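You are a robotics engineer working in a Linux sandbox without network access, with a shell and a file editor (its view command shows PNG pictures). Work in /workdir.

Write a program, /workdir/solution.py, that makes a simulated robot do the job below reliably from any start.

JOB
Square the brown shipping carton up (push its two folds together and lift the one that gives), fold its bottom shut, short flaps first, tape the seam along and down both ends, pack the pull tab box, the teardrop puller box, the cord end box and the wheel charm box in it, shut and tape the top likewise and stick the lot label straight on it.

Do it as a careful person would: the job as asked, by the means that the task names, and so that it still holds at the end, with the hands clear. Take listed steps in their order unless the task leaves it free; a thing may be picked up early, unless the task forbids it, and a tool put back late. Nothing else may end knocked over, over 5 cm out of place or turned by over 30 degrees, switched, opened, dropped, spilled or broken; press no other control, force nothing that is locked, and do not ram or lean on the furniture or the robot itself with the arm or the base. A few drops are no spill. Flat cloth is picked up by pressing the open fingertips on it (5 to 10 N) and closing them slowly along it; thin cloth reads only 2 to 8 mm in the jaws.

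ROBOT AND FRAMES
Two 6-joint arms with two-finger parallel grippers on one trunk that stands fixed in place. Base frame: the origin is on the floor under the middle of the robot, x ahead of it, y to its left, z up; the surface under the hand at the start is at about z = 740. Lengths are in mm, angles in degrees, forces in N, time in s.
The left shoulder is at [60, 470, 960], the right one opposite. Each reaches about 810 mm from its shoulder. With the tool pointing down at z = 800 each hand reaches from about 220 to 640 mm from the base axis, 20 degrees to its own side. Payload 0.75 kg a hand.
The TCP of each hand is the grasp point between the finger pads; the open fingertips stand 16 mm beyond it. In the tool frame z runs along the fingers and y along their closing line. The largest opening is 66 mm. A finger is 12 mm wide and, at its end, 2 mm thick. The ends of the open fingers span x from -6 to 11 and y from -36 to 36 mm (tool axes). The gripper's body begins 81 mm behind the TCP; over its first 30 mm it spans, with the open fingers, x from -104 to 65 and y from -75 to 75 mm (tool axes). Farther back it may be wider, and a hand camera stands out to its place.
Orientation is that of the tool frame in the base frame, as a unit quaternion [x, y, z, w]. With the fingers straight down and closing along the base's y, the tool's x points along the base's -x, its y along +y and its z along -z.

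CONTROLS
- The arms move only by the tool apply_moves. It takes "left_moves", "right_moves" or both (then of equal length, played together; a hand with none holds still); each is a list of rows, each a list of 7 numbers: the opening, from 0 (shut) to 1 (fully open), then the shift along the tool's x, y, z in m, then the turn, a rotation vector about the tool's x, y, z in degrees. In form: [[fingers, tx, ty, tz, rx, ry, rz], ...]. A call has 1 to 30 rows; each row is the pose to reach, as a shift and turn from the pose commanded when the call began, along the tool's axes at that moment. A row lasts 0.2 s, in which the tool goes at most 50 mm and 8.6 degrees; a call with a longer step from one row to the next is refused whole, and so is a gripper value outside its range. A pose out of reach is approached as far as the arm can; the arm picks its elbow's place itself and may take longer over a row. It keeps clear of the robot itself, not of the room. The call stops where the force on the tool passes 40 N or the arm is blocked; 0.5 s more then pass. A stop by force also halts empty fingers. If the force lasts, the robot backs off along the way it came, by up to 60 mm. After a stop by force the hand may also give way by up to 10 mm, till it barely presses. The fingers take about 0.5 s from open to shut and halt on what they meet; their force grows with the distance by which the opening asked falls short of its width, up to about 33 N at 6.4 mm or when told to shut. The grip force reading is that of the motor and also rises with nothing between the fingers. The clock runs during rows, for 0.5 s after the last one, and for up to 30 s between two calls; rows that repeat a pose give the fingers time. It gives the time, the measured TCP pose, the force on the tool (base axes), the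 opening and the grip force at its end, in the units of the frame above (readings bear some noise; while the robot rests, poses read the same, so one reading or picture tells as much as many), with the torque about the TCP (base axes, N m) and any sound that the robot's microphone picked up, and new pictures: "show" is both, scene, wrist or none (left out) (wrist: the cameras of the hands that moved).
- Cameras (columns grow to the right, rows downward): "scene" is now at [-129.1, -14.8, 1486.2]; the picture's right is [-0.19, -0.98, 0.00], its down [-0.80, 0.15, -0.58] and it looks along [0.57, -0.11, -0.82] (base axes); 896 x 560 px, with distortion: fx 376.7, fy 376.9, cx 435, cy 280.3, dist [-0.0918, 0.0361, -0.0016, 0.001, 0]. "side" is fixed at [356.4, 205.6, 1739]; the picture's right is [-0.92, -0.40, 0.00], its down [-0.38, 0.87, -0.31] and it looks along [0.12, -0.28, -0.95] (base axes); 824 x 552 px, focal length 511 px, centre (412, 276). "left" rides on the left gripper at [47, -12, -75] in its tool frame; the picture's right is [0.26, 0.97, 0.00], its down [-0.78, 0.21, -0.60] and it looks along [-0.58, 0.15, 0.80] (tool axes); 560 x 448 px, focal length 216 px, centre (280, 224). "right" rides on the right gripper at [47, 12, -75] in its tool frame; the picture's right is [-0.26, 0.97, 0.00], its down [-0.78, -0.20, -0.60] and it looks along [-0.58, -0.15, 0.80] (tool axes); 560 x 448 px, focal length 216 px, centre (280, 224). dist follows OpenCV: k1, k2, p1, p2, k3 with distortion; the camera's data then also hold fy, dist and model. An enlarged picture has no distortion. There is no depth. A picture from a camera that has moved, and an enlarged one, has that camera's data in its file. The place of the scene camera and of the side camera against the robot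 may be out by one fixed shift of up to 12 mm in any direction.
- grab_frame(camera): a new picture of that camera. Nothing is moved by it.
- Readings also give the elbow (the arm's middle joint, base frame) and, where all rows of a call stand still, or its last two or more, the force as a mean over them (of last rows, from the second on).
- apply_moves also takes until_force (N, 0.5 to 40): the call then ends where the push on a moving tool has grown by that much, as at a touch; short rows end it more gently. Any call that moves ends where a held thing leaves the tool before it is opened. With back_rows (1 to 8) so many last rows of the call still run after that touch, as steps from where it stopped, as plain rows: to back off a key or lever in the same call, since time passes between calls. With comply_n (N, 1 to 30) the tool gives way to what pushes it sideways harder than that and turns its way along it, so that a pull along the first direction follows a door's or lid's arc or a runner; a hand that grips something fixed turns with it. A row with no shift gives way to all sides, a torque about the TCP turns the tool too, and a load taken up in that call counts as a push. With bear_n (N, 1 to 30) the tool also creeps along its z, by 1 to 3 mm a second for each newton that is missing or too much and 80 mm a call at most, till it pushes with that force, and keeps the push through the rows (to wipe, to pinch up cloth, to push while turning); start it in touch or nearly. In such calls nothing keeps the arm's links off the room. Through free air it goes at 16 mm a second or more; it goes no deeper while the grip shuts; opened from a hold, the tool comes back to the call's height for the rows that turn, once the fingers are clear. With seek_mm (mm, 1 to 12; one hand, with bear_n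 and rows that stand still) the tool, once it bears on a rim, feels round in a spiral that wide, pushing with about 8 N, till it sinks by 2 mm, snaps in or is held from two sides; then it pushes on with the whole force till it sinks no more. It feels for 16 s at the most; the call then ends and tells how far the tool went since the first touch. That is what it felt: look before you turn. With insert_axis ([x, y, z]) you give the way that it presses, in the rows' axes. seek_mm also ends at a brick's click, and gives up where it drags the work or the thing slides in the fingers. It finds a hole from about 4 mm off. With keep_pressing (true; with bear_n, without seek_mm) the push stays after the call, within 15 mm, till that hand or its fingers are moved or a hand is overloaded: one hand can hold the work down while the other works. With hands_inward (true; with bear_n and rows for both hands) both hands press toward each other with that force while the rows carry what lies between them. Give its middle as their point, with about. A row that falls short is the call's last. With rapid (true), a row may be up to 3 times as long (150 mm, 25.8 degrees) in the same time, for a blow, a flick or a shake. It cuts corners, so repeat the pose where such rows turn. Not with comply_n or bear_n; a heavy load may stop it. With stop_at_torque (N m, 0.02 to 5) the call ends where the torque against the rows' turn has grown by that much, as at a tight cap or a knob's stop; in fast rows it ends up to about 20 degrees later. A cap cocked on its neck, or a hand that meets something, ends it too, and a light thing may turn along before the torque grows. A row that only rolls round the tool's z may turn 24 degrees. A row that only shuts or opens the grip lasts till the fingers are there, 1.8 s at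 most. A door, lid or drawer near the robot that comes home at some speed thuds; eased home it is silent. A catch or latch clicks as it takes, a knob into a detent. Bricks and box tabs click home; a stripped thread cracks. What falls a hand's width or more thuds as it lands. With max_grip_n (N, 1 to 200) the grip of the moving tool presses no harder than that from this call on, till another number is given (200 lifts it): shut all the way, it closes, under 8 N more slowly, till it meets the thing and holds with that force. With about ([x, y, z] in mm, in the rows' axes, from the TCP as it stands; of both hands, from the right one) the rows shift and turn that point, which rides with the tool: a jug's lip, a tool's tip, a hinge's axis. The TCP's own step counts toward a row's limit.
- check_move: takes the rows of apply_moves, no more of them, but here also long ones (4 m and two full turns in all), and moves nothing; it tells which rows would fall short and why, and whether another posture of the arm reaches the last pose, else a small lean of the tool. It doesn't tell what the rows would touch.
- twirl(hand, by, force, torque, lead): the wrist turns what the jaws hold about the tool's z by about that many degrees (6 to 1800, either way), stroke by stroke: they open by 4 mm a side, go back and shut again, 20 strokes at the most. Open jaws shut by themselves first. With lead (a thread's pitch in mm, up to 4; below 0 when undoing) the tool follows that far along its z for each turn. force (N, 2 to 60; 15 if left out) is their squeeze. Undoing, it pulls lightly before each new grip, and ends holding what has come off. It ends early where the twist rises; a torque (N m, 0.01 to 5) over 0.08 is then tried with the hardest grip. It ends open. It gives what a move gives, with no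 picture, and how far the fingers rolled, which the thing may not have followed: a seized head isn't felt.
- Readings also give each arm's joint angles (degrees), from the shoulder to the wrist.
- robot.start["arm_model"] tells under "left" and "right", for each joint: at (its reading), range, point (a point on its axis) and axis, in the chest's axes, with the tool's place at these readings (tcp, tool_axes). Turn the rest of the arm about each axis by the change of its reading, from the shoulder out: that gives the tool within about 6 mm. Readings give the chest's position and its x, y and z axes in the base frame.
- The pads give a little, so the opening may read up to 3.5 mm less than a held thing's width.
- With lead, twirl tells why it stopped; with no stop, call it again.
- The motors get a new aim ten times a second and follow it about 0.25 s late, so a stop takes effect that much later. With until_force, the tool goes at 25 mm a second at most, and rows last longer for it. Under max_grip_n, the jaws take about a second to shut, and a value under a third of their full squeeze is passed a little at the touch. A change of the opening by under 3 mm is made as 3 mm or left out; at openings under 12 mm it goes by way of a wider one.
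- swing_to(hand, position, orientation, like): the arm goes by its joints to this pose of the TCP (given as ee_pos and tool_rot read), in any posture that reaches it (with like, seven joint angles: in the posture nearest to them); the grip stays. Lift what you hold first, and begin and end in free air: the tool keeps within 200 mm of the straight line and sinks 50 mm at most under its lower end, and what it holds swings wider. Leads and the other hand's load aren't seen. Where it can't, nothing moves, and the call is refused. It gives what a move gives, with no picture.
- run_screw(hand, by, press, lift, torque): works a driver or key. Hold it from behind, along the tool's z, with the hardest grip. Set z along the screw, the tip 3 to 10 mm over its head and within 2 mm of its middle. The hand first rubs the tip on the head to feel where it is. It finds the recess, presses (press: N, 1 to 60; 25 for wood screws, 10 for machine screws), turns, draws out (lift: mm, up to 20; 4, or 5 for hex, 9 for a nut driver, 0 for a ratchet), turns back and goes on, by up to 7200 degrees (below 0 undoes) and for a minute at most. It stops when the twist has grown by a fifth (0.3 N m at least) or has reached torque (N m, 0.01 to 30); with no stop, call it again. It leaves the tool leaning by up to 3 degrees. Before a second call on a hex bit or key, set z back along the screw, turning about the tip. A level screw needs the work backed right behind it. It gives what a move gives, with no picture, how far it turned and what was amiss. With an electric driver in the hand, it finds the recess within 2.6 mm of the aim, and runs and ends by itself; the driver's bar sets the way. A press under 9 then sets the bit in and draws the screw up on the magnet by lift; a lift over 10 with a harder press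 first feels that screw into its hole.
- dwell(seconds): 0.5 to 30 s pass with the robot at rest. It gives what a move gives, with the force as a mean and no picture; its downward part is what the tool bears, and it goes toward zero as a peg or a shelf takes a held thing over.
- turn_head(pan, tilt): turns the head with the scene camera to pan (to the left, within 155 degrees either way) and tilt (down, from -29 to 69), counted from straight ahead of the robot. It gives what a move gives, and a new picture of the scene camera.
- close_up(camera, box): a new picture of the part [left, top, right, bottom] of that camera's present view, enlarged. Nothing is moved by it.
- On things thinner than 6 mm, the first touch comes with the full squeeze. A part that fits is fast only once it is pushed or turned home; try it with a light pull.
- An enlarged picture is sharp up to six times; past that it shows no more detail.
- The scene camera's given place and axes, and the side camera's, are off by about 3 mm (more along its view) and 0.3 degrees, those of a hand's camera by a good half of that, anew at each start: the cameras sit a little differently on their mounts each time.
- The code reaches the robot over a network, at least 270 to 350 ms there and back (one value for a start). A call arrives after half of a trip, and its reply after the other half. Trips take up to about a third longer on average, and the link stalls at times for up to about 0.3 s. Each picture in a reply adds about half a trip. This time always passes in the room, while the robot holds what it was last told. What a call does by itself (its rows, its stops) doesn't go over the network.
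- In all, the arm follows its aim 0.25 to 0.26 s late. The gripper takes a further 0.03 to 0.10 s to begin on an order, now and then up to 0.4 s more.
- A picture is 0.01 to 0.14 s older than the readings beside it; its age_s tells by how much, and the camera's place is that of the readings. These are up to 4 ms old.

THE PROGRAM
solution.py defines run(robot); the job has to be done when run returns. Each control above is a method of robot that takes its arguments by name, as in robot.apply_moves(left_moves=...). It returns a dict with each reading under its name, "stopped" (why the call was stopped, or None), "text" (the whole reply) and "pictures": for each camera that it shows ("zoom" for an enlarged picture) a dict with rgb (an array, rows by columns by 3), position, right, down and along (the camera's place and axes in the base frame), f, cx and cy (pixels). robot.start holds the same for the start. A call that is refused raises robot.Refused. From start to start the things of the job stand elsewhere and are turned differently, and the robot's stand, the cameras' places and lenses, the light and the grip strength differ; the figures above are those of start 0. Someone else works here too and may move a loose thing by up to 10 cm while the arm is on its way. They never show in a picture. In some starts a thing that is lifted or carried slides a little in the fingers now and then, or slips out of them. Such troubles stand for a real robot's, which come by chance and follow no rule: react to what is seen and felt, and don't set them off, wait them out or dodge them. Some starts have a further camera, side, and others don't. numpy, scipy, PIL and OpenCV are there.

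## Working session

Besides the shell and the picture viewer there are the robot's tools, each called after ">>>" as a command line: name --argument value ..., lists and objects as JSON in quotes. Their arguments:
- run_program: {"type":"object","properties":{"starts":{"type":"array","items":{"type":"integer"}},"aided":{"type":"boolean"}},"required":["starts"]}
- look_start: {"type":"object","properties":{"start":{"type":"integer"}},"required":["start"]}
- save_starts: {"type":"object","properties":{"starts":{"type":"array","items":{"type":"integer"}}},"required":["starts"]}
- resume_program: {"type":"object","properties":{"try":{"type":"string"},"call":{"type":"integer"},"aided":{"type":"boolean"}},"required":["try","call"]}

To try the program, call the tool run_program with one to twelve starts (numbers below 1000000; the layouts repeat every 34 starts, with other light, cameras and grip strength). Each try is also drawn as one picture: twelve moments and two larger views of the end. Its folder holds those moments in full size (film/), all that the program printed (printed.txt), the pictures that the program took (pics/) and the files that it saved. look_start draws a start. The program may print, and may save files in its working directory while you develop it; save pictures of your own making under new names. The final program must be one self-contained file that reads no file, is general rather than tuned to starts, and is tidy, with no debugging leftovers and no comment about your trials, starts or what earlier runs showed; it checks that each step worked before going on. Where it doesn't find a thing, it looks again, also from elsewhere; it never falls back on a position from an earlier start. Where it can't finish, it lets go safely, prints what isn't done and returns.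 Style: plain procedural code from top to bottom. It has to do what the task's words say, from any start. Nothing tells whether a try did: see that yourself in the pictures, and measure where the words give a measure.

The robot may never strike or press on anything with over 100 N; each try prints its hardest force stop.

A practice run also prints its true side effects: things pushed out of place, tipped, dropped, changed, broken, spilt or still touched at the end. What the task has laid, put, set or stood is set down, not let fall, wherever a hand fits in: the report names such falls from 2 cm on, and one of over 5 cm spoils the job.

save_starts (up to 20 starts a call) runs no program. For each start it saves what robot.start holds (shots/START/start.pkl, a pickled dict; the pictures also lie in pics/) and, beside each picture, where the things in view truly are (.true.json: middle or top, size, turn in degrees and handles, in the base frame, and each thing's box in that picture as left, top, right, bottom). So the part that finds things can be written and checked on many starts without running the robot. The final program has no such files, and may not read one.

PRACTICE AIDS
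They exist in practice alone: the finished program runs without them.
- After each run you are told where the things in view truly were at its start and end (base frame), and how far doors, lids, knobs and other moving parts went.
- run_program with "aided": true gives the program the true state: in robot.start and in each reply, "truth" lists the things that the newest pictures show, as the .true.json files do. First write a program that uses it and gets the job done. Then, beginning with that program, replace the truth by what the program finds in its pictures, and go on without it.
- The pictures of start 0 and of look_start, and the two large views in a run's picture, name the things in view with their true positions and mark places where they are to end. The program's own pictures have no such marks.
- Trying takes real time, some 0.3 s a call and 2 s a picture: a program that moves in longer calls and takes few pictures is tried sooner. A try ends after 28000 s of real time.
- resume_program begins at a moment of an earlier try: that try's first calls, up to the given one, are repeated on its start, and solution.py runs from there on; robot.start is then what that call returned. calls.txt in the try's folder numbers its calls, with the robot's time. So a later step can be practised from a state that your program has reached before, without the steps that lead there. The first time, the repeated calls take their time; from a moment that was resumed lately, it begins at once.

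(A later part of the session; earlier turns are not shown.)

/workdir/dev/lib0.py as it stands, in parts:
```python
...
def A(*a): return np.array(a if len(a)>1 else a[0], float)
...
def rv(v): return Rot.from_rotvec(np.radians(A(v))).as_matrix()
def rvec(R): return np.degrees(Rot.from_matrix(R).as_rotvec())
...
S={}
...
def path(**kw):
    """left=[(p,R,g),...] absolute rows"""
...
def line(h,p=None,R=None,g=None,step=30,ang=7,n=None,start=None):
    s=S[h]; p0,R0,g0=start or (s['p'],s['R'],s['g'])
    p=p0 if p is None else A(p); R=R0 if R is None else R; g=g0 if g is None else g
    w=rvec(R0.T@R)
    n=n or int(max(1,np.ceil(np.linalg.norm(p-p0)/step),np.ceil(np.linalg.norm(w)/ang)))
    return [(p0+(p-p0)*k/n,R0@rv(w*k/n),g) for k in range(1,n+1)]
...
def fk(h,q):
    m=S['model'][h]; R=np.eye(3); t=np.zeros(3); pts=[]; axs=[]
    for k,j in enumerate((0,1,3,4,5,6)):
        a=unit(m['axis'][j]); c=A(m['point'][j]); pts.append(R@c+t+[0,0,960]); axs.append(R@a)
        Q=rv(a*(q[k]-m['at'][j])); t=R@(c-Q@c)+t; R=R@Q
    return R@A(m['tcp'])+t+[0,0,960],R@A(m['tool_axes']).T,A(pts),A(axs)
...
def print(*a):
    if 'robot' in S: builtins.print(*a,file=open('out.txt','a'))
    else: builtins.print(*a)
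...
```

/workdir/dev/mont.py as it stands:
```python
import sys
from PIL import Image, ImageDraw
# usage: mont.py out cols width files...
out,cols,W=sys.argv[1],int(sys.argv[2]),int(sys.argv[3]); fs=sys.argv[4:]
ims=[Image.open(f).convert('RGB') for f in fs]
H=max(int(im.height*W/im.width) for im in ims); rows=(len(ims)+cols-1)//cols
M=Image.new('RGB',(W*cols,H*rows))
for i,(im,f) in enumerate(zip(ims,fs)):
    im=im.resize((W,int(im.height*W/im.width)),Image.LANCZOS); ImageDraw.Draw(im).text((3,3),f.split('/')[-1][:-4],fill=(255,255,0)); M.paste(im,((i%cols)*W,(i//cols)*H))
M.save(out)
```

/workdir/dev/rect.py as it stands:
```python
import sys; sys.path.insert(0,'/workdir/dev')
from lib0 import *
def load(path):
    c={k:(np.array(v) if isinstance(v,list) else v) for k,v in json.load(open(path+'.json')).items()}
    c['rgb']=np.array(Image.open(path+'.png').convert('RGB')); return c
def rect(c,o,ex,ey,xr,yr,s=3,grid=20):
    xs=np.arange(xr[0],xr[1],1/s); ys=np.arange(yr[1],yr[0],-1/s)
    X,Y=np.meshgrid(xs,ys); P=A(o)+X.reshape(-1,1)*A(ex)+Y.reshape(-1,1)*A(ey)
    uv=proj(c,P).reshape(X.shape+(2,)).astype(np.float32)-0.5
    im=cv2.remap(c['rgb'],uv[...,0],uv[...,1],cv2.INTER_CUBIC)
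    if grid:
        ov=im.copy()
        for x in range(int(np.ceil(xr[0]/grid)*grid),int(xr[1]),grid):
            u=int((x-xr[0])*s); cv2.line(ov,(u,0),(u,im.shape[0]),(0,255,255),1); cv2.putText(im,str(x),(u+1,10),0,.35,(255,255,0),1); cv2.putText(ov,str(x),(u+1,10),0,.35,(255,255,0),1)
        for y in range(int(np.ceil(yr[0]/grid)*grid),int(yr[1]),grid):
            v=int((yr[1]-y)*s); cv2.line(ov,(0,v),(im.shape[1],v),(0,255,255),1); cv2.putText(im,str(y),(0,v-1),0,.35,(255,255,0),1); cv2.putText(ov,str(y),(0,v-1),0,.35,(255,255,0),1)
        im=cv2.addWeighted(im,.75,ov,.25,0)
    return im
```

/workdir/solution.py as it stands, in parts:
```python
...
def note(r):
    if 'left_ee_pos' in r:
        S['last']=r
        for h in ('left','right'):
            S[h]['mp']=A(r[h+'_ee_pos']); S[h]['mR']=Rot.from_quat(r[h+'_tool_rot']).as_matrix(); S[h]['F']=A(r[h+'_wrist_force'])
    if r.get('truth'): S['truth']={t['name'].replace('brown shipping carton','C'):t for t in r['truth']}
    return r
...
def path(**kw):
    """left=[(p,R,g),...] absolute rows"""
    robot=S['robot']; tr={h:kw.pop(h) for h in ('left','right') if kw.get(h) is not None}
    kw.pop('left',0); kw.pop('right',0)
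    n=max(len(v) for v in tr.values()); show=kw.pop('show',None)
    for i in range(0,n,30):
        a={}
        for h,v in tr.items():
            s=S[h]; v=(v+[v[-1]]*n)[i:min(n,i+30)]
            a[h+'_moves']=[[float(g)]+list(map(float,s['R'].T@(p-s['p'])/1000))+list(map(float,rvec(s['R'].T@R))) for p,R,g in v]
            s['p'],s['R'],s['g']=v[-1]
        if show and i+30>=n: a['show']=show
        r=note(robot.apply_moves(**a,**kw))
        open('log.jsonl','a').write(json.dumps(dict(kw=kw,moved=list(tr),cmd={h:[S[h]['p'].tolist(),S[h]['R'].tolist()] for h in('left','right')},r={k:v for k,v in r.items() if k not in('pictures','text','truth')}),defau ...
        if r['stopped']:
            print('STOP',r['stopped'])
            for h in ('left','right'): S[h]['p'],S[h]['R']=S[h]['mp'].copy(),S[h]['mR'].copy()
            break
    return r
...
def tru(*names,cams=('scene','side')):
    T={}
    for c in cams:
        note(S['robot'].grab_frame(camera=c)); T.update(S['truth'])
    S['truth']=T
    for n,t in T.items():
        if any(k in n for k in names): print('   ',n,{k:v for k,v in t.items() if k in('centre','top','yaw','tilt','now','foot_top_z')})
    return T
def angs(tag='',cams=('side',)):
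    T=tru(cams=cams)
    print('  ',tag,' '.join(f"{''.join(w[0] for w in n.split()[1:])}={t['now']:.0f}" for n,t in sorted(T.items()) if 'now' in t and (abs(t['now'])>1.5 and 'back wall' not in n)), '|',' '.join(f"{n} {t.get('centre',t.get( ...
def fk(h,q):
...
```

```bash
cd /workdir; python3 -c "import matplotlib; print(matplotlib.__version__)"; cat > dev/fric.py <<'E'
import sys,pickle; sys.path.insert(0,'/workdir/dev')
from rect import *
im=np.full((4*230,6*260,3),255,np.uint8); row=0
for run in sys.argv[1:]:
    S['model']=json.load(open(run+'/model.json'))
    L=[json.loads(l) for l in open(run+'/log.jsonl')]
    for h in('left','right'):
        Q=[];E=[];T=[];FK=[]
        for l in L:
            r=l['r']; q=A(r[h+'_joint angles'])[[0,1,3,4,5,6]]
            p,R=A(l['cmd'][h][0]),A(l['cmd'][h][1]); mp=A(r[h+'_ee_pos']); mR=Rot.from_quat(r[h+'_tool_rot']).as_matrix()
            p0,R0,pts,axs=fk(h,q); FK.append(np.r_[mp-p0,rvec(mR@R0.T)])
            J=np.vstack([np.cross(axs,p0-pts).T,axs.T]); e=np.degrees(np.linalg.solve(J,np.r_[p-mp,np.radians(rvec(R@mR.T))]))
            Q.append(q);E.append(e)
            T.append(np.cross(axs,p0-pts)@A(r[h+'_wrist_force'])/1000+axs@A(r[h+'_torque']))
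        Q,E,T=A(Q),A(E),A(T); D=np.diff(Q,axis=0)
        np.set_printoptions(precision=2)
        print(run,h,'fk err',np.abs(FK).max(0))
        for j in range(6):
            u=D[:,j]>.5; d=D[:,j]<-.5; e=E[1:,j]; k=np.polyfit(E[:,j],T[:,j],1)
            print(j,'up %.2f±%.2f down %.2f±%.2f'%(np.median(e[u]),e[u].std(),np.median(e[d]),e[d].std()),'Kp %.0f t0 %.2f res %.2f'%(-k[0]*57.3,k[1],np.std(T[:,j]-np.polyval(k,E[:,j]))))
            ox,oy=j*260+130,row*230+115
            cv2.line(im,(ox-120,oy),(ox+120,oy),(200,200,200)); cv2.line(im,(ox,oy-100),(ox,oy+100),(200,200,200))
            for a in(-1,1): cv2.line(im,(ox-120,oy+a*60),(ox+120,oy+a*60),(230,230,230))
            for i in range(len(e)): cv2.circle(im,(int(ox+35*np.arcsinh(D[i,j]/2)),int(oy-60*e[i])),2,[(255,0,0),(0,150,0),(0,0,255),(0,0,0),(200,0,200)][0],-1)
        row+=1
Image.fromarray(im).save('/workdir/v/a.png')
E
python3 dev/fric.py runs/017_start29 runs/017_start4
```

```text
runs/017_start29 left fk err [0.56 0.52 0.73 0.15 0.14 0.14]
0 up 0.08±0.26 down -0.06±0.19 Kp -3 t0 -0.10 res 1.10
1 up 0.43±0.19 down -0.74±0.33 Kp 59 t0 0.02 res 0.84
2 up 0.37±0.27 down -0.63±0.26 Kp 236 t0 -0.58 res 1.18
3 up -0.06±0.37 down -0.53±0.47 Kp -22 t0 0.05 res 0.52
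4 up 0.10±0.25 down -0.36±0.29 Kp -52 t0 -0.02 res 1.41
5 up 0.34±0.43 down -0.11±0.38 Kp -2 t0 0.00 res 0.06
runs/017_start29 right fk err [0.57 0.54 0.88 0.14 0.16 0.16]
0 up 0.46±0.20 down 0.14±0.18 Kp 9 t0 0.05 res 0.96
1 up 0.35±0.26 down -0.66±0.34 Kp 10 t0 0.35 res 0.76
2 up 0.16±0.26 down -0.71±0.23 Kp 263 t0 -0.62 res 1.57
3 up -0.53±0.24 down -0.94±0.30 Kp -9 t0 0.03 res 0.36
4 up 0.14±0.28 down -0.37±0.25 Kp -82 t0 0.42 res 1.54
5 up 0.62±0.28 down 0.34±0.35 Kp 1 t0 0.01 res 0.04
runs/017_start4 left fk err [0.54 0.61 0.7  0.14 0.14 0.19]
0 up 0.16±0.13 down -0.08±0.20 Kp 33 t0 -0.01 res 0.98
1 up 0.42±0.10 down -0.75±0.32 Kp 66 t0 -0.02 res 0.75
2 up 0.31±0.27 down -0.62±0.18 Kp 226 t0 -0.60 res 0.96
3 up -0.01±0.44 down -0.57±0.37 Kp -9 t0 -0.01 res 0.43
4 up 0.24±0.23 down -0.29±0.28 Kp -57 t0 -0.09 res 1.25
5 up 0.29±0.37 down 0.04±0.42 Kp -4 t0 -0.01 res 0.05
runs/017_start4 right fk err [0.65 0.63 0.76 0.12 0.18 0.14]
0 up 0.51±0.16 down 0.25±0.15 Kp -13 t0 -0.09 res 0.86
1 up 0.50±0.24 down -0.60±0.23 Kp 19 t0 0.25 res 0.70
2 up -0.02±0.22 down -0.90±0.15 Kp 287 t0 -1.91 res 1.24
3 up -0.66±0.22 down -1.03±0.30 Kp -9 t0 0.07 res 0.33
4 up 0.25±0.29 down -0.25±0.25 Kp -100 t0 0.19 res 1.44
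5 up 0.84±0.30 down 0.35±0.35 Kp -0 t0 -0.01 res 0.04Traceback (most recent call last):
  File "<string>", line 1, in <module>
    import matplotlib; print(matplotlib.__version__)
    ^^^^^^^^^^^^^^^^^
ModuleNotFoundError: No module named 'matplotlib'
```

View /workdir/v/a.png

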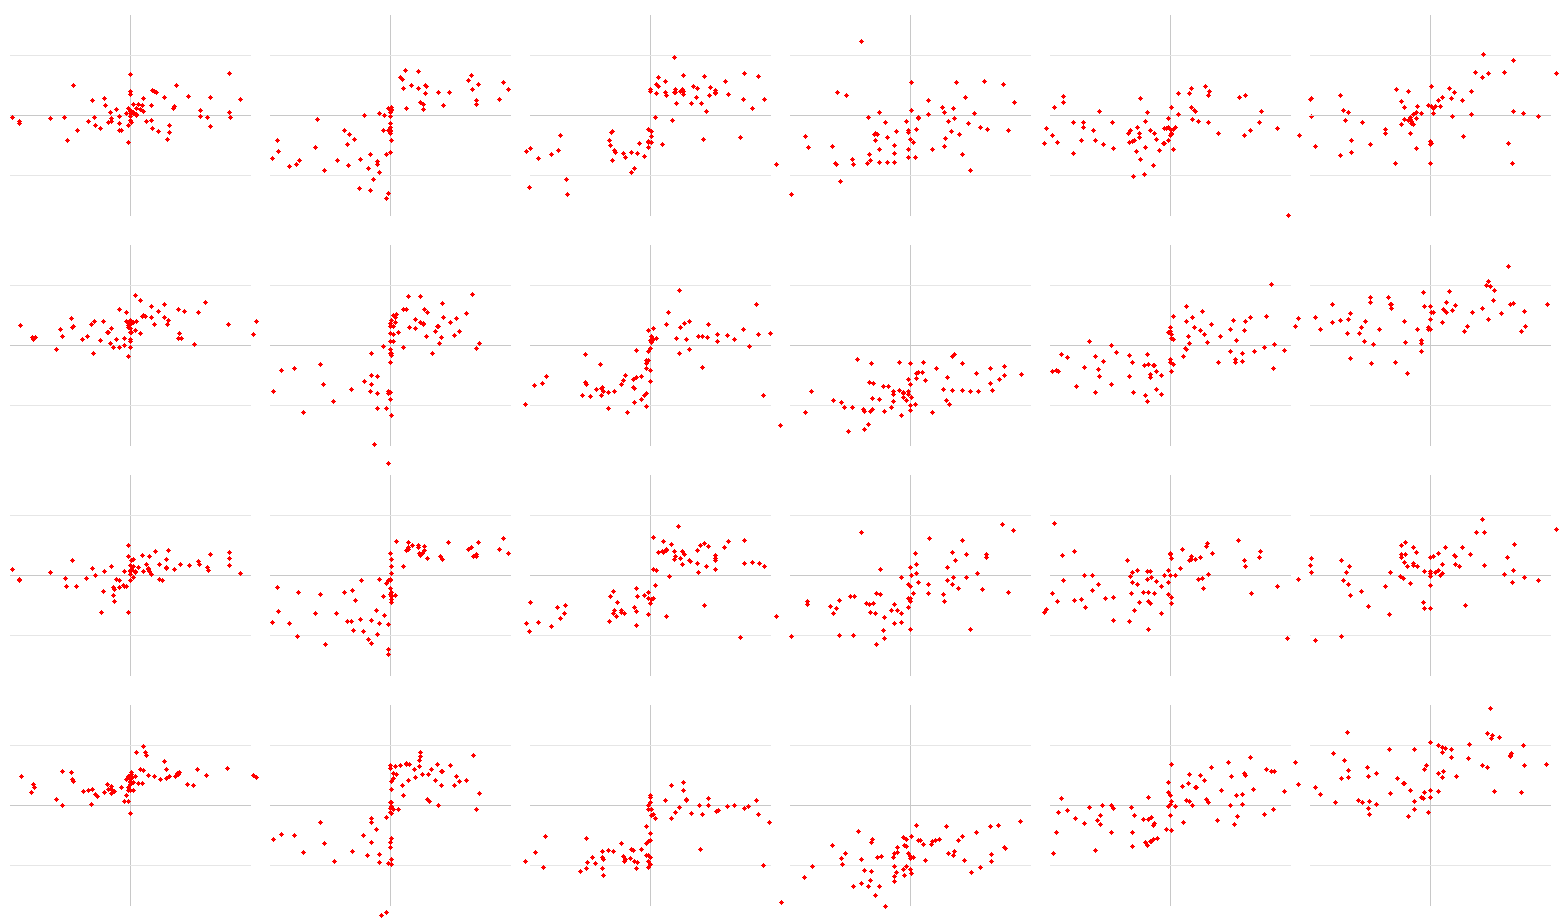

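```bash
cd /workdir; cat > dev/fric.py <<'E'
import sys,pickle; sys.path.insert(0,'/workdir/dev')
from rect import *
from scipy.optimize import least_squares
np.set_printoptions(precision=2)
for run in sys.argv[1:]:
    S['model']=json.load(open(run+'/model.json'))
    L=[json.loads(l) for l in open(run+'/log.jsonl')]
    for h in('left','right'):
        D=[];qp=None;s=np.zeros(6); prev=None
        for l in L:
            r=l['r']; q=A(r[h+'_joint angles'])[[0,1,3,4,5,6]]
            p,R=A(l['cmd'][h][0]),A(l['cmd'][h][1]); mp=A(r[h+'_ee_pos']); mR=Rot.from_quat(r[h+'_tool_rot']).as_matrix()
            p0,R0,pts,axs=fk(h,q); J=np.vstack([np.cross(axs,p0-pts).T,axs.T])
            # gravity: forearm mass + hand mass
            m1=(pts[2]+pts[4])/2; m2=p0-120*R0[:,2]
            G=np.cross(axs,m2-pts)[:,2]*1.2/100; G[:3]+=np.cross(axs,m1-pts)[:3,2]*1.0/100; G[1]+=np.cross(axs[1],pts[2]-pts[1])[2]*.8/100
            if prev is not None:
                v=np.degrees(np.linalg.solve(J,np.r_[p-prev[0],np.radians(rvec(R@prev[1].T))]))
                ok=(np.abs(q-qp)>.35)&(np.sign(v)==np.sign(q-qp))&(np.abs(v)>1.)
                D.append((p,R,mp,mR,np.linalg.inv(J),G,np.sign(v),ok,v,l['r']['time']))
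            prev=(p,R); qp=q
        c=A(L[0]['cmd'][h][0])
        def res(x,full=0):
            Q=rv(x[3:6]); o=[]
            for p,R,mp,mR,Ji,G,s,ok,v,t in D:
                e=np.degrees(Ji@np.r_[c+Q@(p-c)+x[:3]-mp,np.radians(rvec(Q@R@mR.T))])
                o.append((e-x[6:12]*G-s*(x[12:18]+x[18:24]*np.abs(G)))*ok)
            o=A(o)
            return o if full else np.r_[o.ravel(),x*.01]
        f=least_squares(res,np.zeros(24),loss='soft_l1',f_scale=.1); x=f.x; o=res(x,1); OK=A([d[7] for d in D])
        print(run,h,'off',x[:6]); print('  sag',x[6:12],'\n  d0',x[12:18],'\n  d1',x[18:24],'\n  rms',np.sqrt((o**2).sum(0)/OK.sum(0)),'med',A([np.median(np.abs(o[OK[:,j]>0,j])) for j in range(6)]),'\n  G',np.abs([d[5] for d in D]).mean(0))
E
python3 dev/fric.py runs/017_start29 runs/017_start4; python3 -c "
import pickle
s=pickle.load(open('shots/29/start.pkl','rb')); print(s['text'][:900]); print([k for k in s])"
```

```text
runs/017_start29 left off [ 1.43 -1.43  6.26 -0.71 -0.95 -0.05]
  sag [-0.    0.13  0.1   0.33  0.29  0.07] 
  d0 [0.1  0.38 0.28 0.16 0.2  0.29] 
  d1 [ 0.    0.04  0.05  0.12  0.15 -0.31] 
  rms [0.19 0.18 0.22 0.24 0.23 0.35] med [0.11 0.14 0.11 0.17 0.13 0.23] 
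  G [0.   6.23 4.76 0.43 0.35 0.  ]
runs/017_start29 right off [ 1.24  0.55  7.54  1.08 -0.63 -0.01]
  sag [ 0.    0.1   0.12  0.39 -0.08 -0.73] 
  d0 [0.13 0.17 0.55 0.16 0.22 0.16] 
  d1 [-0.    0.06 -0.02  0.2   0.43 -0.74] 
  rms [0.14 0.14 0.2  0.17 0.15 0.27] med [0.1  0.11 0.12 0.12 0.1  0.18] 
  G [0.   7.22 4.94 0.34 0.21 0.  ]
runs/017_start4 left off [ 2.05 -1.48  5.41 -0.68 -0.85  0.01]
  sag [-0.    0.1   0.13  0.48  0.23 -7.13] 
  d0 [0.13 0.26 0.42 0.44 0.27 0.2 ] 
  d1 [-0.    0.06  0.01 -0.17 -0.14 -1.85] 
  rms [0.11 0.11 0.15 0.23 0.21 0.33] med [0.07 0.05 0.09 0.15 0.14 0.2 ] 
  G [0.   6.23 4.77 0.43 0.35 0.  ]
runs/017_start4 right off [ 0.76 -0.21  6.13  1.09 -0.52 -0.11]
  sag [-0.    0.09  0.1   0.27  0.02 -3.35] 
  d0 [0.14 0.26 0.68 0.21 0.18 0.3 ] 
  d1 [-0.    0.06 -0.04  0.13  0.48  1.57] 
  rms [0.11 0.1  0.13 0.19 0.16 0.26] med [0.07 0.07 0.08 0.12 0.1  0.15] 
  G [0.   7.21 4.94 0.34 0.21 0.  ]
time: 0.0
left_ee_pos: [353.0, 222.9, 1076.0]
left_tool_rot: [0.001, 1.0, 0.005, -0.005]
left_wrist_force: [0.0, 0.7, -0.2]
left_torque: [0.0, 0.04, 0.0]
left_gripper_width: 65.9
left_gripper_force: 0.0
left_joint angles: [40.2, 5.3, 0.0, 80.3, 0.0, 95.2, 40.0]
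left_elbow: [127.0, 414.0, 1252.9]
right_ee_pos: [285.0, -42.9, 1057.6]
right_tool_rot: [-0.002, 1.0, -0.007, -0.004]
right_wrist_force: [-0.3, -1.0, 0.4]
right_torque: [0.0, -0.01, -0.03]
right_gripper_width: 65.9
right_gripper_force: 0.0
right_joint angles: [62.2, 27.6, 0.0, 51.0, 0.0, 102.3, 61.9]
right_elbow: [149.8, -300.0, 1198.0]
chest position: [0.0, 0.1, 959.8]
chest axes: [[1.0, 0.0, 0.0], [0.0, 1.0, 0.0], [0.0, 0.0, 1.0]]
head pan, tilt: [17.1, 46.0]
['stopped', 'text', 'time', 'left_ee_pos', 'left_tool_rot', 'left_wrist_force', 'left_torque', 'left_gripper_width', 'left_gripper_force', 'left_joint angles', 'left_elbow', 'right_ee_pos', 'right_tool_rot', 'right_wrist_force', 'right_torque', 'right_gripper_width', 'right_gripper_force', 'right_joint angles', 'right_elbow', 'chest position', 'chest axes', 'head pan, tilt', 'pictures', 'arm_model']
```

```bash
cd /workdir; cat > dev/core.py <<'E'
import numpy as np
import cv2
from scipy.optimize import least_squares
from scipy.spatial.transform import Rotation

HANDS = ('left', 'right')
JOINTS = [0, 1, 3, 4, 5, 6]
TABLE = 740.0

# Joint servos: stiffness (N m / rad), droop under the arm's weight (deg / N m), friction band (deg).
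STIFFNESS = np.array([65, 265, 230, 10, 37, 10.0])
DROOP = np.array([0, .11, .11, .35, .15, 0])
FRICTION = np.array([.13, .25, .48, .2, .25, .24])
FRICTION_PER_LOAD = np.array([0, .055, 0, .1, .1, 0])

bot = None
arm = {}
latest = {}


class GiveUp(Exception):
    """A step could not be finished."""


# ---------------------------------------------------------------- geometry

def vec(*a):
    return np.array(a if len(a) > 1 else a[0], float)


def unit(v):
    return vec(v) / np.linalg.norm(v)


def rot(v):
    return Rotation.from_rotvec(np.radians(vec(v))).as_matrix()


def rotvec(R):
    return np.degrees(Rotation.from_matrix(R).as_rotvec())


def rx(a):
    return rot([a, 0, 0])


def ry(a):
    return rot([0, a, 0])


def rz(a):
    return rot([0, 0, a])


def axes(z, y):
    """Tool orientation with the fingers along z and the closing line nearest to y."""
    z = unit(z)
    y = unit(vec(y) - z * (vec(y) @ z))
    return np.column_stack([np.cross(y, z), y, z])


def sind(a):
    return np.sin(np.radians(a))


def cosd(a):
    return np.cos(np.radians(a))


DOWN = axes([0, 0, -1], [0, 1, 0])
UP = vec(0, 0, 1)


# ---------------------------------------------------------------- arms

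def forward(h, q):
    """Tool place, tool axes, and the joints' points and axes at these joint angles."""
    a = arm[h]
    R, t, points, lines = np.eye(3), a['chest'].copy(), [], []
    for c, u, K, angle in zip(a['points'], a['axes'], a['cross'], np.radians(q - a['zero'])):
        points.append(R @ c + t)
        lines.append(R @ u)
        Q = np.eye(3) + np.sin(angle) * K + (1 - np.cos(angle)) * K @ K
        t = t + R @ (c - Q @ c)
        R = R @ Q
    return R @ a['tcp'] + t, R @ a['tool'], vec(points), vec(lines)


def joint_step(state, p, R):
    """Joint change (deg) that takes the arm from this state toward a pose, and how far off it is."""
    p0, R0, points, lines = state
    miss = np.r_[p - p0, np.radians(rotvec(R @ R0.T)) * 200]
    J = np.vstack([np.cross(lines, p0 - points).T, lines.T * 200])
    return np.degrees(J.T @ np.linalg.solve(J @ J.T + 30 * np.eye(6), miss)), np.linalg.norm(miss)


def inverse(h, p, R, q):
    for _ in range(25):
        step, miss = joint_step(forward(h, q), p, R)
        if miss < .1:
            break
        q = np.clip(q + step * min(1, 15 / np.abs(step).max()), *arm[h]['range'])
    return q, miss


def weight_torque(p, R, points, lines):
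    torque = np.cross(lines, p - 120 * R[:, 2] - points)[:, 2] * .012
    torque[:3] += np.cross(lines, (points[2] + points[4]) / 2 - points)[:3, 2] * .01
    torque[1] += np.cross(lines[1], points[2] - points[1])[2] * .008
    return torque


def command_for(h, p, R, push):
    """The pose to command so that the soft arm gets to (p, R) and pushes there with that force."""
    a = arm[h]
    q, _ = inverse(h, p, R, a['q'])
    a['side'] = np.clip(a['side'] + (q - a['q']) / .08, -1, 1)
    a['trim'] *= np.exp(-np.abs(q - a['q']).max() / 40)
    a['q'] = q
    p0, R0, points, lines = forward(h, q)
    weight = weight_torque(p0, R0, points, lines)
    torque = np.cross(lines, p0 + R0 @ a['contact'] - points) @ push / 1000
    torque += np.cross(lines, p0 + R0 @ a['load_at'] - points)[:, 2] * a['load'] / 1000
    lead = DROOP * weight + a['side'] * (FRICTION + FRICTION_PER_LOAD * np.abs(weight))
    p1, R1, _, _ = forward(h, q + lead + a['trim'] + np.degrees(torque / STIFFNESS))
    return p + p1 - p0, R1 @ R0.T @ R


def take_readings(reply):
    latest.clear()
    latest.update(reply)
    for h in HANDS:
        arm[h].update(at=vec(reply[h + '_ee_pos']), facing=Rotation.from_quat(reply[h + '_tool_rot']).as_matrix(),
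                      angles=vec(reply[h + '_joint angles'])[JOINTS], force=vec(reply[h + '_wrist_force']),
                      width=reply[h + '_gripper_width'])
    return reply


def adopt(h):
    """Plan on from where the hand is read to be."""
    a = arm[h]
    a.update(p=a['at'].copy(), R=a['facing'].copy(), q=a['angles'].copy(), push=np.zeros(3),
             side=np.zeros(6), trim=np.zeros(6))


def swing(h, p, R, like=None):
    """Free move by the joints; it also makes the commanded pose known."""
    options = {} if like is None else {'like': [float(v) for v in np.insert(like, 2, 0)]}
    take_readings(bot.swing_to(hand=h, position=list(map(float, p)),
                               orientation=list(map(float, Rotation.from_matrix(R).as_quat())), **options))
    adopt(h)
    arm[h].update(sent=(vec(p), R), p=vec(p), R=R)
    if latest['stopped']:
        arm[h]['sent'] = arm[h]['at'], arm[h]['facing']


def start_arms(robot):
    global bot
    bot = robot
    for h in HANDS:
        m = robot.start['arm_model'][h]
        pick = lambda key: vec([m[key][j] for j in JOINTS])
        lines = vec([unit(u) for u in pick('axis')])
        arm[h] = dict(chest=vec(robot.start['chest position']), points=pick('point'), axes=lines, zero=pick('at'),
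                      cross=[np.cross(np.eye(3), u) for u in lines], range=pick('range').T, tcp=vec(m['tcp']),
                      tool=vec(m['tool_axes']).T, contact=vec(2.5, 0, 16), load=0.0, load_at=np.zeros(3),
                      g=min(1.0, robot.start[h + '_gripper_width'] / 66))
    take_readings(robot.start)


def to(p=None, R=None, g=None, push=None):
    """A way point: place of the hand's contact point, orientation, opening and push. None keeps each as it is."""
    return p, R, g, push


def aim(h):
    """Where the hand's contact point is meant to be."""
    return arm[h]['p'] + arm[h]['R'] @ arm[h]['contact']


def point(h):
    """Where the hand's contact point is read to be."""
    return arm[h]['at'] + arm[h]['facing'] @ arm[h]['contact']


def send(rows, **options):
    """Plays rows of commanded poses, {hand: [(p, R, g)]}. False if the robot stopped on the way."""
    fine = {h: [] for h in rows}
    before = {h: arm[h]['sent'] for h in rows}
    for i in range(len(next(iter(rows.values())))):
        parts = int(max(max(np.linalg.norm(rows[h][i][0] - before[h][0]) / 48,
                            np.linalg.norm(rotvec(before[h][1].T @ rows[h][i][1])) / 8.4) for h in rows)) + 1
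        for h in rows:
            (p0, R0), (p, R, g) = before[h], rows[h][i]
            fine[h] += [(p0 + (p - p0) * k / parts, R0 @ rot(rotvec(R0.T @ R) * k / parts), g) for k in range(1, parts + 1)]
            before[h] = p, R
    count = len(next(iter(fine.values())))
    for i in range(0, count, 30):
        moves = {}
        for h in fine:
            p0, R0 = arm[h]['sent']
            moves[h + '_moves'] = [list(map(float, np.r_[g, R0.T @ (p - p0) / 1000, rotvec(R0.T @ R)]))
                                   for p, R, g in fine[h][i:i + 30]]
            arm[h]['sent'] = fine[h][min(i + 30, count) - 1][:2]
        take_readings(bot.apply_moves(**moves, **options))
        if latest['stopped']:
            print('stopped:', latest['stopped'])
            for h in HANDS:
                adopt(h)
                arm[h]['sent'] = arm[h]['at'], arm[h]['facing']
            return False
    return True


def move(left=None, right=None, step=35, turn=7, **options):
    """Takes the hands through their way points, leg by leg together; step and turn are per row."""
    ways = {h: w if isinstance(w, list) else [w] for h, w in zip(HANDS, (left, right)) if w is not None}
    rows = {h: [] for h in ways}
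    for i in range(max(map(len, ways.values()))):
        legs, count = {}, 1
        for h in ways:
            a = arm[h]
            p, R, g, push = ways[h][i] if i < len(ways[h]) else to()
            shift = np.zeros(3) if p is None else vec(p) - aim(h)
            spin = np.zeros(3) if R is None else rotvec(a['R'].T @ R)
            more = np.zeros(3) if push is None else vec(push) - a['push']
            a['g'] = a['g'] if g is None else g
            legs[h] = aim(h), shift, a['R'], spin, a['push'], more
            count = max(count, np.linalg.norm(shift) / step, np.linalg.norm(spin) / turn, np.linalg.norm(more) / 4)
        count = int(np.ceil(count - 1e-6))
        for h, (p, shift, R, spin, push, more) in legs.items():
            a = arm[h]
            for f in np.arange(1, count + 1) / count:
                a['R'] = R @ rot(spin * f)
                a['p'] = p + shift * f - a['R'] @ a['contact']
                a['push'] = push + more * f
                rows[h].append(command_for(h, a['p'], a['R'], a['push']) + (a['g'],))
    return send(rows, **options)


def go(h, ways, **options):
    return move(**{h: ways}, **options)


def settle(*hands, within=1.0, tries=3):
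    """Trims the commands of free hands until the readings agree with the plan."""
    for _ in range(tries):
        off = [h for h in hands if np.linalg.norm(point(h) - aim(h)) > within]
        if not off:
            break
        for h in off:
            a = arm[h]
            p, R, points, lines = forward(h, a['angles'])
            miss, _ = joint_step((a['at'], a['facing'], points, lines), a['p'], a['R'])
            way = np.where(np.abs(miss) > .05, np.sign(miss), a['side'])
            a['trim'] += np.clip(miss * np.where(way * a['side'] > .5, 1, .4), -3, 3)
            a['side'] = way
        move(**{h: [to(), to()] for h in off})
E
cat > dev/dbg.py <<'E'


# ---- debugging aids
import builtins, json
from PIL import Image
np.set_printoptions(precision=1, suppress=True, linewidth=200)
T = {}
def print(*a):
    if bot is not None and hasattr(bot, 'apply_moves'): builtins.print(*a, file=open('out.txt', 'a'))
    else: builtins.print(*a)
def rep(h, tag='', J=0):
    a = arm[h]
    print(f"{tag} t={latest['time']:.0f} {h[0]} aim {aim(h)} err {point(h)-aim(h)} rot {rotvec(a['facing']@a['R'].T)} F {a['force']} w {a['width']}" + (f" J {a['angles']}" if J else ''))
def dproj(c, P):
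    d = np.atleast_2d(vec(P)) - c['position']; x = d@c['right']/(d@c['along']); y = d@c['down']/(d@c['along'])
    if c.get('dist') is not None:
        k1, k2, p1, p2, k3 = c['dist']; r2 = x*x+y*y; k = 1+r2*(k1+r2*(k2+r2*k3))
        x, y = x*k+2*p1*x*y+p2*(r2+2*x*x), y*k+p1*(r2+2*y*y)+2*p2*x*y
    return np.column_stack([c['cx']+c['f']*x, c['cy']+c.get('fy', c['f'])*y])
def dsave(p, name):
    Image.fromarray(p['rgb']).save(name+'.png')
    json.dump({k: (np.asarray(v).tolist()) for k, v in p.items() if k != 'rgb'}, open(name+'.json', 'w'))
def snap(cam, name, P=None, size=300):
    c = p = bot.grab_frame(camera=cam)['pictures'][cam]
    if P is not None:
        u, v = dproj(c, P)[0]; H, W = c['rgb'].shape[:2]; hw = min(W/2, c['f']*size/2/np.linalg.norm(vec(P)-c['position'])); hh = hw*H/W
        u = np.clip(u, hw, W-hw); v = np.clip(v, hh, H-hh)
        p = bot.close_up(camera=cam, box=[int(u-hw), int(v-hh), int(u+hw), int(v+hh)])['pictures']['zoom']
    dsave(p, name); return p
def tru(*names, cams=('scene', 'side')):
    T.clear()
    for c in cams:
        for t in bot.grab_frame(camera=c).get('truth') or []: T[t['name'].replace('brown shipping carton', 'C')] = t
    for n, t in T.items():
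        if any(k in n for k in names): print('   ', n, {k: v for k, v in t.items() if k in ('centre', 'top', 'yaw', 'tilt', 'now', 'foot_top_z')})
    return T
def angs(tag='', cams=('side',)):
    tru(cams=cams)
    print('  ', tag, ' '.join(f"{''.join(w[0] for w in n.split()[1:])}={t['now']:.0f}" for n, t in sorted(T.items()) if 'now' in t and abs(t['now']) > 1.5), '|', ' '.join(f"{n} {t.get('centre', t.get('top'))} y{t['yaw']} t{t.get('tilt')}" for n, t in T.items() if n in ('C', 'C inside')))
def flat_truth():
    t = tru()['C inside']; C = rz(t['yaw']+90); c = vec(t['top'][0], t['top'][1], 0)+C@vec(40, 0, 0)
    return C, (lambda x, y, z: c+C@vec(x, y, z))
def resume(robot):
    """after resume_program: needs state.pkl content pasted in STATE"""
    start_arms(robot)
    for h in HANDS:
        adopt(h); arm[h]['sent'] = arm[h]['at'], arm[h]['facing']
        for k, v in STATE[h].items(): arm[h][k] = (vec(v[0]), vec(v[1])) if k == 'sent' else vec(v) if isinstance(v, list) else v
def mark(name):
    bot.dwell(seconds=.5)
    st = {h: {k: ([x.tolist() for x in v] if k == 'sent' else np.asarray(v).tolist()) for k, v in arm[h].items() if k in ('p', 'R', 'q', 'push', 'side', 'trim', 'sent', 'g', 'contact', 'load', 'load_at')} for h in HANDS}
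    open('marks.txt', 'a').write(name+' '+json.dumps(st)+'\n')


E
cat > dev/e7.py <<'E'
def feel(dirs, reach=30, step=3, thr=2.0):
    todo=list(dirs); base={h:(aim(h)-point(h))@dirs[h] for h in dirs}
    for i in range(int(reach/step)):
        move(**{h:to(aim(h)+step*dirs[h]) for h in todo})
        lag={h:(aim(h)-point(h))@dirs[h] for h in todo}; print('   lag',{h:round(float(v),1) for h,v in lag.items()})
        todo=[h for h in todo if lag[h]<thr+max(0,base[h])]
        if not todo: return True
def run(robot):
    start_arms(robot)
    swing('left',[300,300,1000],DOWN); swing('right',[300,-400,1000],DOWN)
    C,W=flat_truth()
    RL=C@ry(-35)@rz(-90)@DOWN; RR=C@rx(25)@DOWN
    arm['left']['contact']=vec(2.5,33*np.sign(-RL[2,1]),16); arm['right']['contact']=vec(2.5,-33,16)
    move([to(W(-140,-10,820),RL),to(W(-140,-10,770))],[to(W(-25,-275,820),RR),to(W(-25,-275,770))]); rep('left',J=1); rep('right')
    move(to(W(-140,-10,755)),to(W(-25,-275,755)),step=5); rep('left'); rep('right')
    settle(*HANDS); rep('left'); rep('right')
    feel({'left':-UP,'right':-UP}); z={h:point(h)[2] for h in HANDS}; print(z)
    move(to(W(-140,-10,z['left']+8.5)),to(W(-25,-272,z['right']+1)),step=4); rep('left'); rep('right'); settle(*HANDS); rep('left')
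    snap('left','l0',point('left'),80)
    go('left',to(aim('left')+C@vec(26,0,0)),step=4); rep('left'); angs()
    snap('left','l1',point('left'),80)
    go('left',[to(point('left')+[0,0,-4]),to(push=[0,0,-8])],step=2); rep('left')
    snap('left','l2',point('left'),80)
    C,W=flat_truth()
    go('right',to(W(-25,-258,z['right']+1),push=C@vec(-1,3,0)),step=3); rep('right'); angs()
    for a in (6,12,20,28):
        go('right',to(W(-25,-108-150*cosd(a),z['right']+150*sind(a)),push=C@vec(-1,3,1)),step=3); rep('right',a); angs()
    snap('left','l3',point('left'),150); snap('scene','s0',W(0,-75,790),600)
    mark('cracked')
E
cat > b.sh <<'E'
#!/bin/bash
# b.sh files... : build solution.py from core + dbg + given dev files
cd /workdir; f=""; for x in "$@"; do f="$f dev/$x.py"; done; cat dev/core.py dev/dbg.py $f > solution.py; python3 -m py_compile solution.py
E
cat > o.sh <<'E'
#!/bin/bash
# o.sh [cols width names...] : show out.txt of last run and montage
cd /workdir; d=$(ls -dt runs/*/ | head -1); echo $d; cut -c1-${CUT:-190} $d/out.txt | tail -${TAIL:-80}
if [ -n "$1" ]; then c=$1; w=$2; shift 2; f=""; for n in "$@"; do for g in $d/$n.png; do [ -f $g ] && f="$f $g"; done; done; python3 dev/mont.py v/a.png $c $w $f; fi
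E
chmod +x b.sh o.sh; ./b.sh e7
```

```text
(no output)
```

>>> run_program --starts '[29]' --aided true

```text
start 29: the program ran to its end; ended at 50 s after 46 calls; force stops 0; side effects: lot carton right is still touched; lot carton left bottom is still touched; picture: runs/018_start29/film.png
truly, at the start (base frame, mm): pull tab box middle [355.0, 142.0, 757.0], turned -127.0 degrees; brown shipping carton inside top [474.0, -34.0, 818.0], turned -92.0 degrees; teardrop puller box middle [342.0, 263.0, 757.0], turned 54.0 degrees; cord end box middle [557.0, 146.0, 757.0], turned -133.0 degrees; wheel charm box middle [495.0, 263.0, 757.0], turned 129.0 degrees; lot label middle [654.0, 215.0, 815.0], turned -90.0 degrees; brown shipping carton left bottom flap middle [435.0, 2.0, 748.0], turned to 0.0 degrees (shut 90.0, open 0.0); brown shipping carton front bottom flap middle [430.0, -33.0, 742.0], turned to 0.0 degrees (shut 90.0, open 0.0); brown shipping carton back bottom flap middle [425.0, -182.0, 751.0], turned to 0.0 degrees (shut 90.0, open 0.0); brown shipping carton right bottom flap middle [428.0, -218.0, 744.0], turned to -0.0 degrees (shut 90.0, open 0.0); brown shipping carton left wall middle [515.0, 0.0, 748.0], turned to 2.0 degrees (shut 90.0, open 0.0); brown shipping carton back wall middle [509.0, -185.0, 751.0], turned to 178.0 degrees (shut 90.0, open 0.0); brown shipping carton left top flap middle [595.0, -3.0, 748.0], turned to 0.0 degrees (shut 90.0, open 0.0); label feeder middle [680.0, 215.0, 777.0], turned -90.0 degrees; brown shipping carton front top flap middle [597.0, -38.0, 742.0], turned to 0.0 degrees (shut 90.0, open 0.0)
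truly, at the end (base frame, mm): brown shipping carton middle [498.0, -25.0, 814.0], turned -88.0 degrees; pull tab box middle [355.0, 142.0, 757.0], turned -127.0 degrees; brown shipping carton inside top [421.0, -26.0, 853.0], turned -88.0 degrees; teardrop puller box middle [342.0, 263.0, 757.0], turned 54.0 degrees; cord end box middle [557.0, 146.0, 757.0], turned -133.0 degrees; wheel charm box middle [495.0, 263.0, 757.0], turned 129.0 degrees; lot label middle [654.0, 215.0, 815.0], turned -90.0 degrees; brown shipping carton front bottom flap middle [429.0, -29.0, 766.0], turned to 1.9 degrees (shut 90.0, open 0.0); brown shipping carton left bottom flap middle [428.0, 6.0, 772.0], turned to -1.3 degrees (shut 90.0, open 0.0); brown shipping carton back wall middle [497.0, -175.0, 827.0], turned to 178.0 degrees (shut 90.0, open 0.0); brown shipping carton right bottom flap middle [438.0, -214.0, 777.0], turned to -0.0 degrees (shut 90.0, open 0.0); brown shipping carton right top flap middle [567.0, -206.0, 870.0], turned to -0.0 degrees (shut 90.0, open 0.0); brown shipping carton left wall middle [493.0, 10.0, 818.0], turned to 2.0 degrees (shut 90.0, open 0.0); brown shipping carton back bottom flap middle [430.0, -179.0, 778.0], turned to 0.0 degrees (shut 90.0, open 0.0); brown shipping carton back top flap middle [565.0, -171.0, 876.0], turned to 0.0 degrees (shut 90.0, open 0.0); brown shipping carton front top flap middle [566.0, -21.0, 863.0], turned to -0.0 degrees (shut 90.0, open 0.0)
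truly, parts that move: brown shipping carton left bottom flap turns from 90 (shut) to 0 (open) degrees: 0 at the start, -1.3 to 0.6 on the way, -1.3 at the end; brown shipping carton front bottom flap turns from 90 (shut) to 0 (open) degrees: 0 at the start, 0 to 1.9 on the way, 1.9 at the end; brown shipping carton back bottom flap turns from 90 (shut) to 0 (open) degrees: 0 at the start, 0 to 0 on the way, 0 at the end; brown shipping carton right bottom flap turns from 90 (shut) to 0 (open) degrees: -0 at the start, -0 to -0 on the way, -0 at the end; brown shipping carton left wall turns from 90 (shut) to 0 (open) degrees: 2 at the start, 2 to 2 on the way, 2 at the end; brown shipping carton back wall turns from 90 (shut) to 0 (open) degrees: 178 at the start, 178 to 178 on the way, 178 at the end; brown shipping carton left top flap turns from 90 (shut) to 0 (open) degrees: 0 at the start, 0 to 0 on the way, 0 at the end; brown shipping carton front top flap turns from 90 (shut) to 0 (open) degrees: 0 at the start, 0 to 0 on the way, -0 at the end
```

```bash
cd /workdir; ./o.sh 3 400 l0 l1 l2 l3 s0
```

```text
runs/018_start29/
 t=9 l aim [373.7 -40.5 770. ] err [-2.2  2.9 -2.1] rot [0.7 0.3 0. ] F [-5.9 14.4  3.8] w 65.9 J [ 67.   54.5  59.4 -38.4  57.1  -6.3]
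 t=9 r aim [ 479.4 -309.4  770. ] err [-2.5 -0.9  0.5] rot [-0.  -0.3  0.2] F [1.1 0.3 4.7] w 65.9
 t=10 l aim [373.7 -40.5 755. ] err [-1.7  1.6 -1.9] rot [ 0.7  0.2 -0.1] F [-7.5 15.7  4.4] w 65.9
 t=10 r aim [ 479.4 -309.4  755. ] err [-3.6 -1.6 -0.9] rot [-0.   0.2  0. ] F [-2.8 -0.6  3.9] w 65.9
 t=14 l aim [373.7 -40.5 755. ] err [-0.5  2.7 -3.1] rot [ 0.8  0.3 -0.1] F [-5.4 12.5  3.3] w 65.9
 t=14 r aim [ 479.4 -309.4  755. ] err [-0.4  0.6  0.7] rot [0.2 0.3 0.1] F [ 5.4  1.1 -5.7] w 65.9
   lag {'left': -0.9, 'right': -0.9}
   lag {'left': -0.2, 'right': -3.1}
   lag {'left': 1.6, 'right': -2.9}
   lag {'left': 3.9, 'right': -2.5}
   lag {'right': -1.8}
   lag {'right': 0.8}
   lag {'right': 3.7}
{'left': np.float64(746.7400218102508), 'right': np.float64(737.6682156674128)}
 t=22 l aim [373.7 -40.5 755.2] err [2.1 0.9 1.8] rot [-0.2  0.1 -0. ] F [  9.1 -19.6  -7.2] w 65.9
 t=22 r aim [ 479.5 -306.4  738.7] err [3.  0.5 1.9] rot [ 0.1 -0.1 -0. ] F [-2.6  0.5 -5.3] w 65.9
 t=26 l aim [373.7 -40.5 755.2] err [-0.2  4.4 -2.9] rot [ 0.8 -0.  -0.1] F [-4.   9.5  3.4] w 65.9
 t=29 l aim [399.7 -41.4 755.2] err [-0.1 -0.1 -1.4] rot [0.5 0.3 0. ] F [-9.1 19.6  3.7] w 65.9
    bw=178 lw=2 | C inside [474.0, -34.0, 818.0] y-92.0 tNone
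 t=33 l aim [399.6 -41.5 749.9] err [ 1.  -3.8  1.8] rot [-1.8  1.3  1.3] F [ 5.  -7.9 14.2] w 64.4
 t=36 r aim [ 480.  -292.4  738.7] err [-2.4  1.9 -0.5] rot [ 1.   0.9 -1.1] F [-9.6 -7.6  4. ] w 65.9
    bw=178 lw=2 | C [514.0, -35.0, 742.0] y-92.0 t0 C inside [474.0, -34.0, 818.0] y-92.0 tNone
6 t=39 r aim [ 480.  -291.5  753.3] err [-2.   1.6 -2.5] rot [ 1.3  1.2 -1. ] F [  0.2  -5.4 -11.9] w 65.9
    bw=178 lw=2 | C [513.0, -35.0, 759.0] y-92.0 t8 C inside [462.0, -33.0, 830.0] y-92.0 tNone
12 t=41 r aim [ 480.1 -289.1  768.9] err [-0.9 -0.1 -1.9] rot [ 1.4  1.2 -1.5] F [  2.6  -4.5 -11.2] w 65.9
    bw=178 lw=2 | C [509.0, -33.0, 781.0] y-91.0 t19 C inside [446.0, -32.0, 841.0] y-91.0 tNone
20 t=44 r aim [ 480.3 -283.3  789. ] err [ 0.2 -3.2 -1.7] rot [ 1.4  1.2 -1.8] F [  0.6  -7.  -12.4] w 65.9
    bw=178 lw=2 | C [498.0, -29.0, 809.0] y-89.0 t34 C inside [422.0, -31.0, 850.0] y-89.0 tNone
28 t=46 r aim [ 480.6 -274.8  808.1] err [ 2.5 -9.5 -8.4] rot [ 0.8  1.1 -1.6] F [  5.2  -7.1 -18.2] w 65.9
    bw=178 fbf=2 lw=2 | C [498.0, -26.0, 814.0] y-88.0 t35 C inside [421.0, -27.0, 853.0] y-88.0 tNone
```

View /workdir/v/a.png

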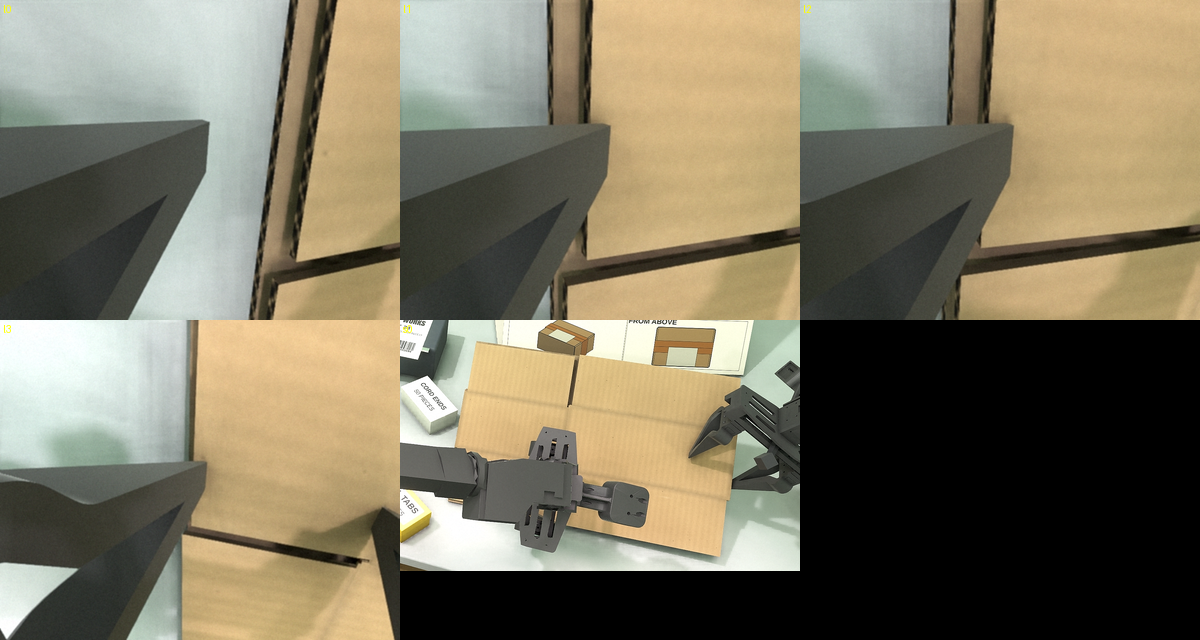

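```bash
cd /workdir; cat > /tmp/t.py <<'E'
import sys; sys.path.insert(0,'/workdir/dev')
from rect import *
import pickle
st=pickle.load(open('/workdir/shots/6/start.pkl','rb')); ims=[]
for z in (833,):
    for cam in('scene','side'):
        ims.append(rect(st['pictures'][cam],A(0,0,z),A(0,-1,0),A(1,0,0),(-700,700),(-100,350),s=1,grid=50))
a=np.vstack(ims); b=cv2.resize(st['pictures']['side']['rgb'],(824,552))
Image.fromarray(a).save('/workdir/v/a.png')
E
python3 /tmp/t.py
```

```text
(no output)
```

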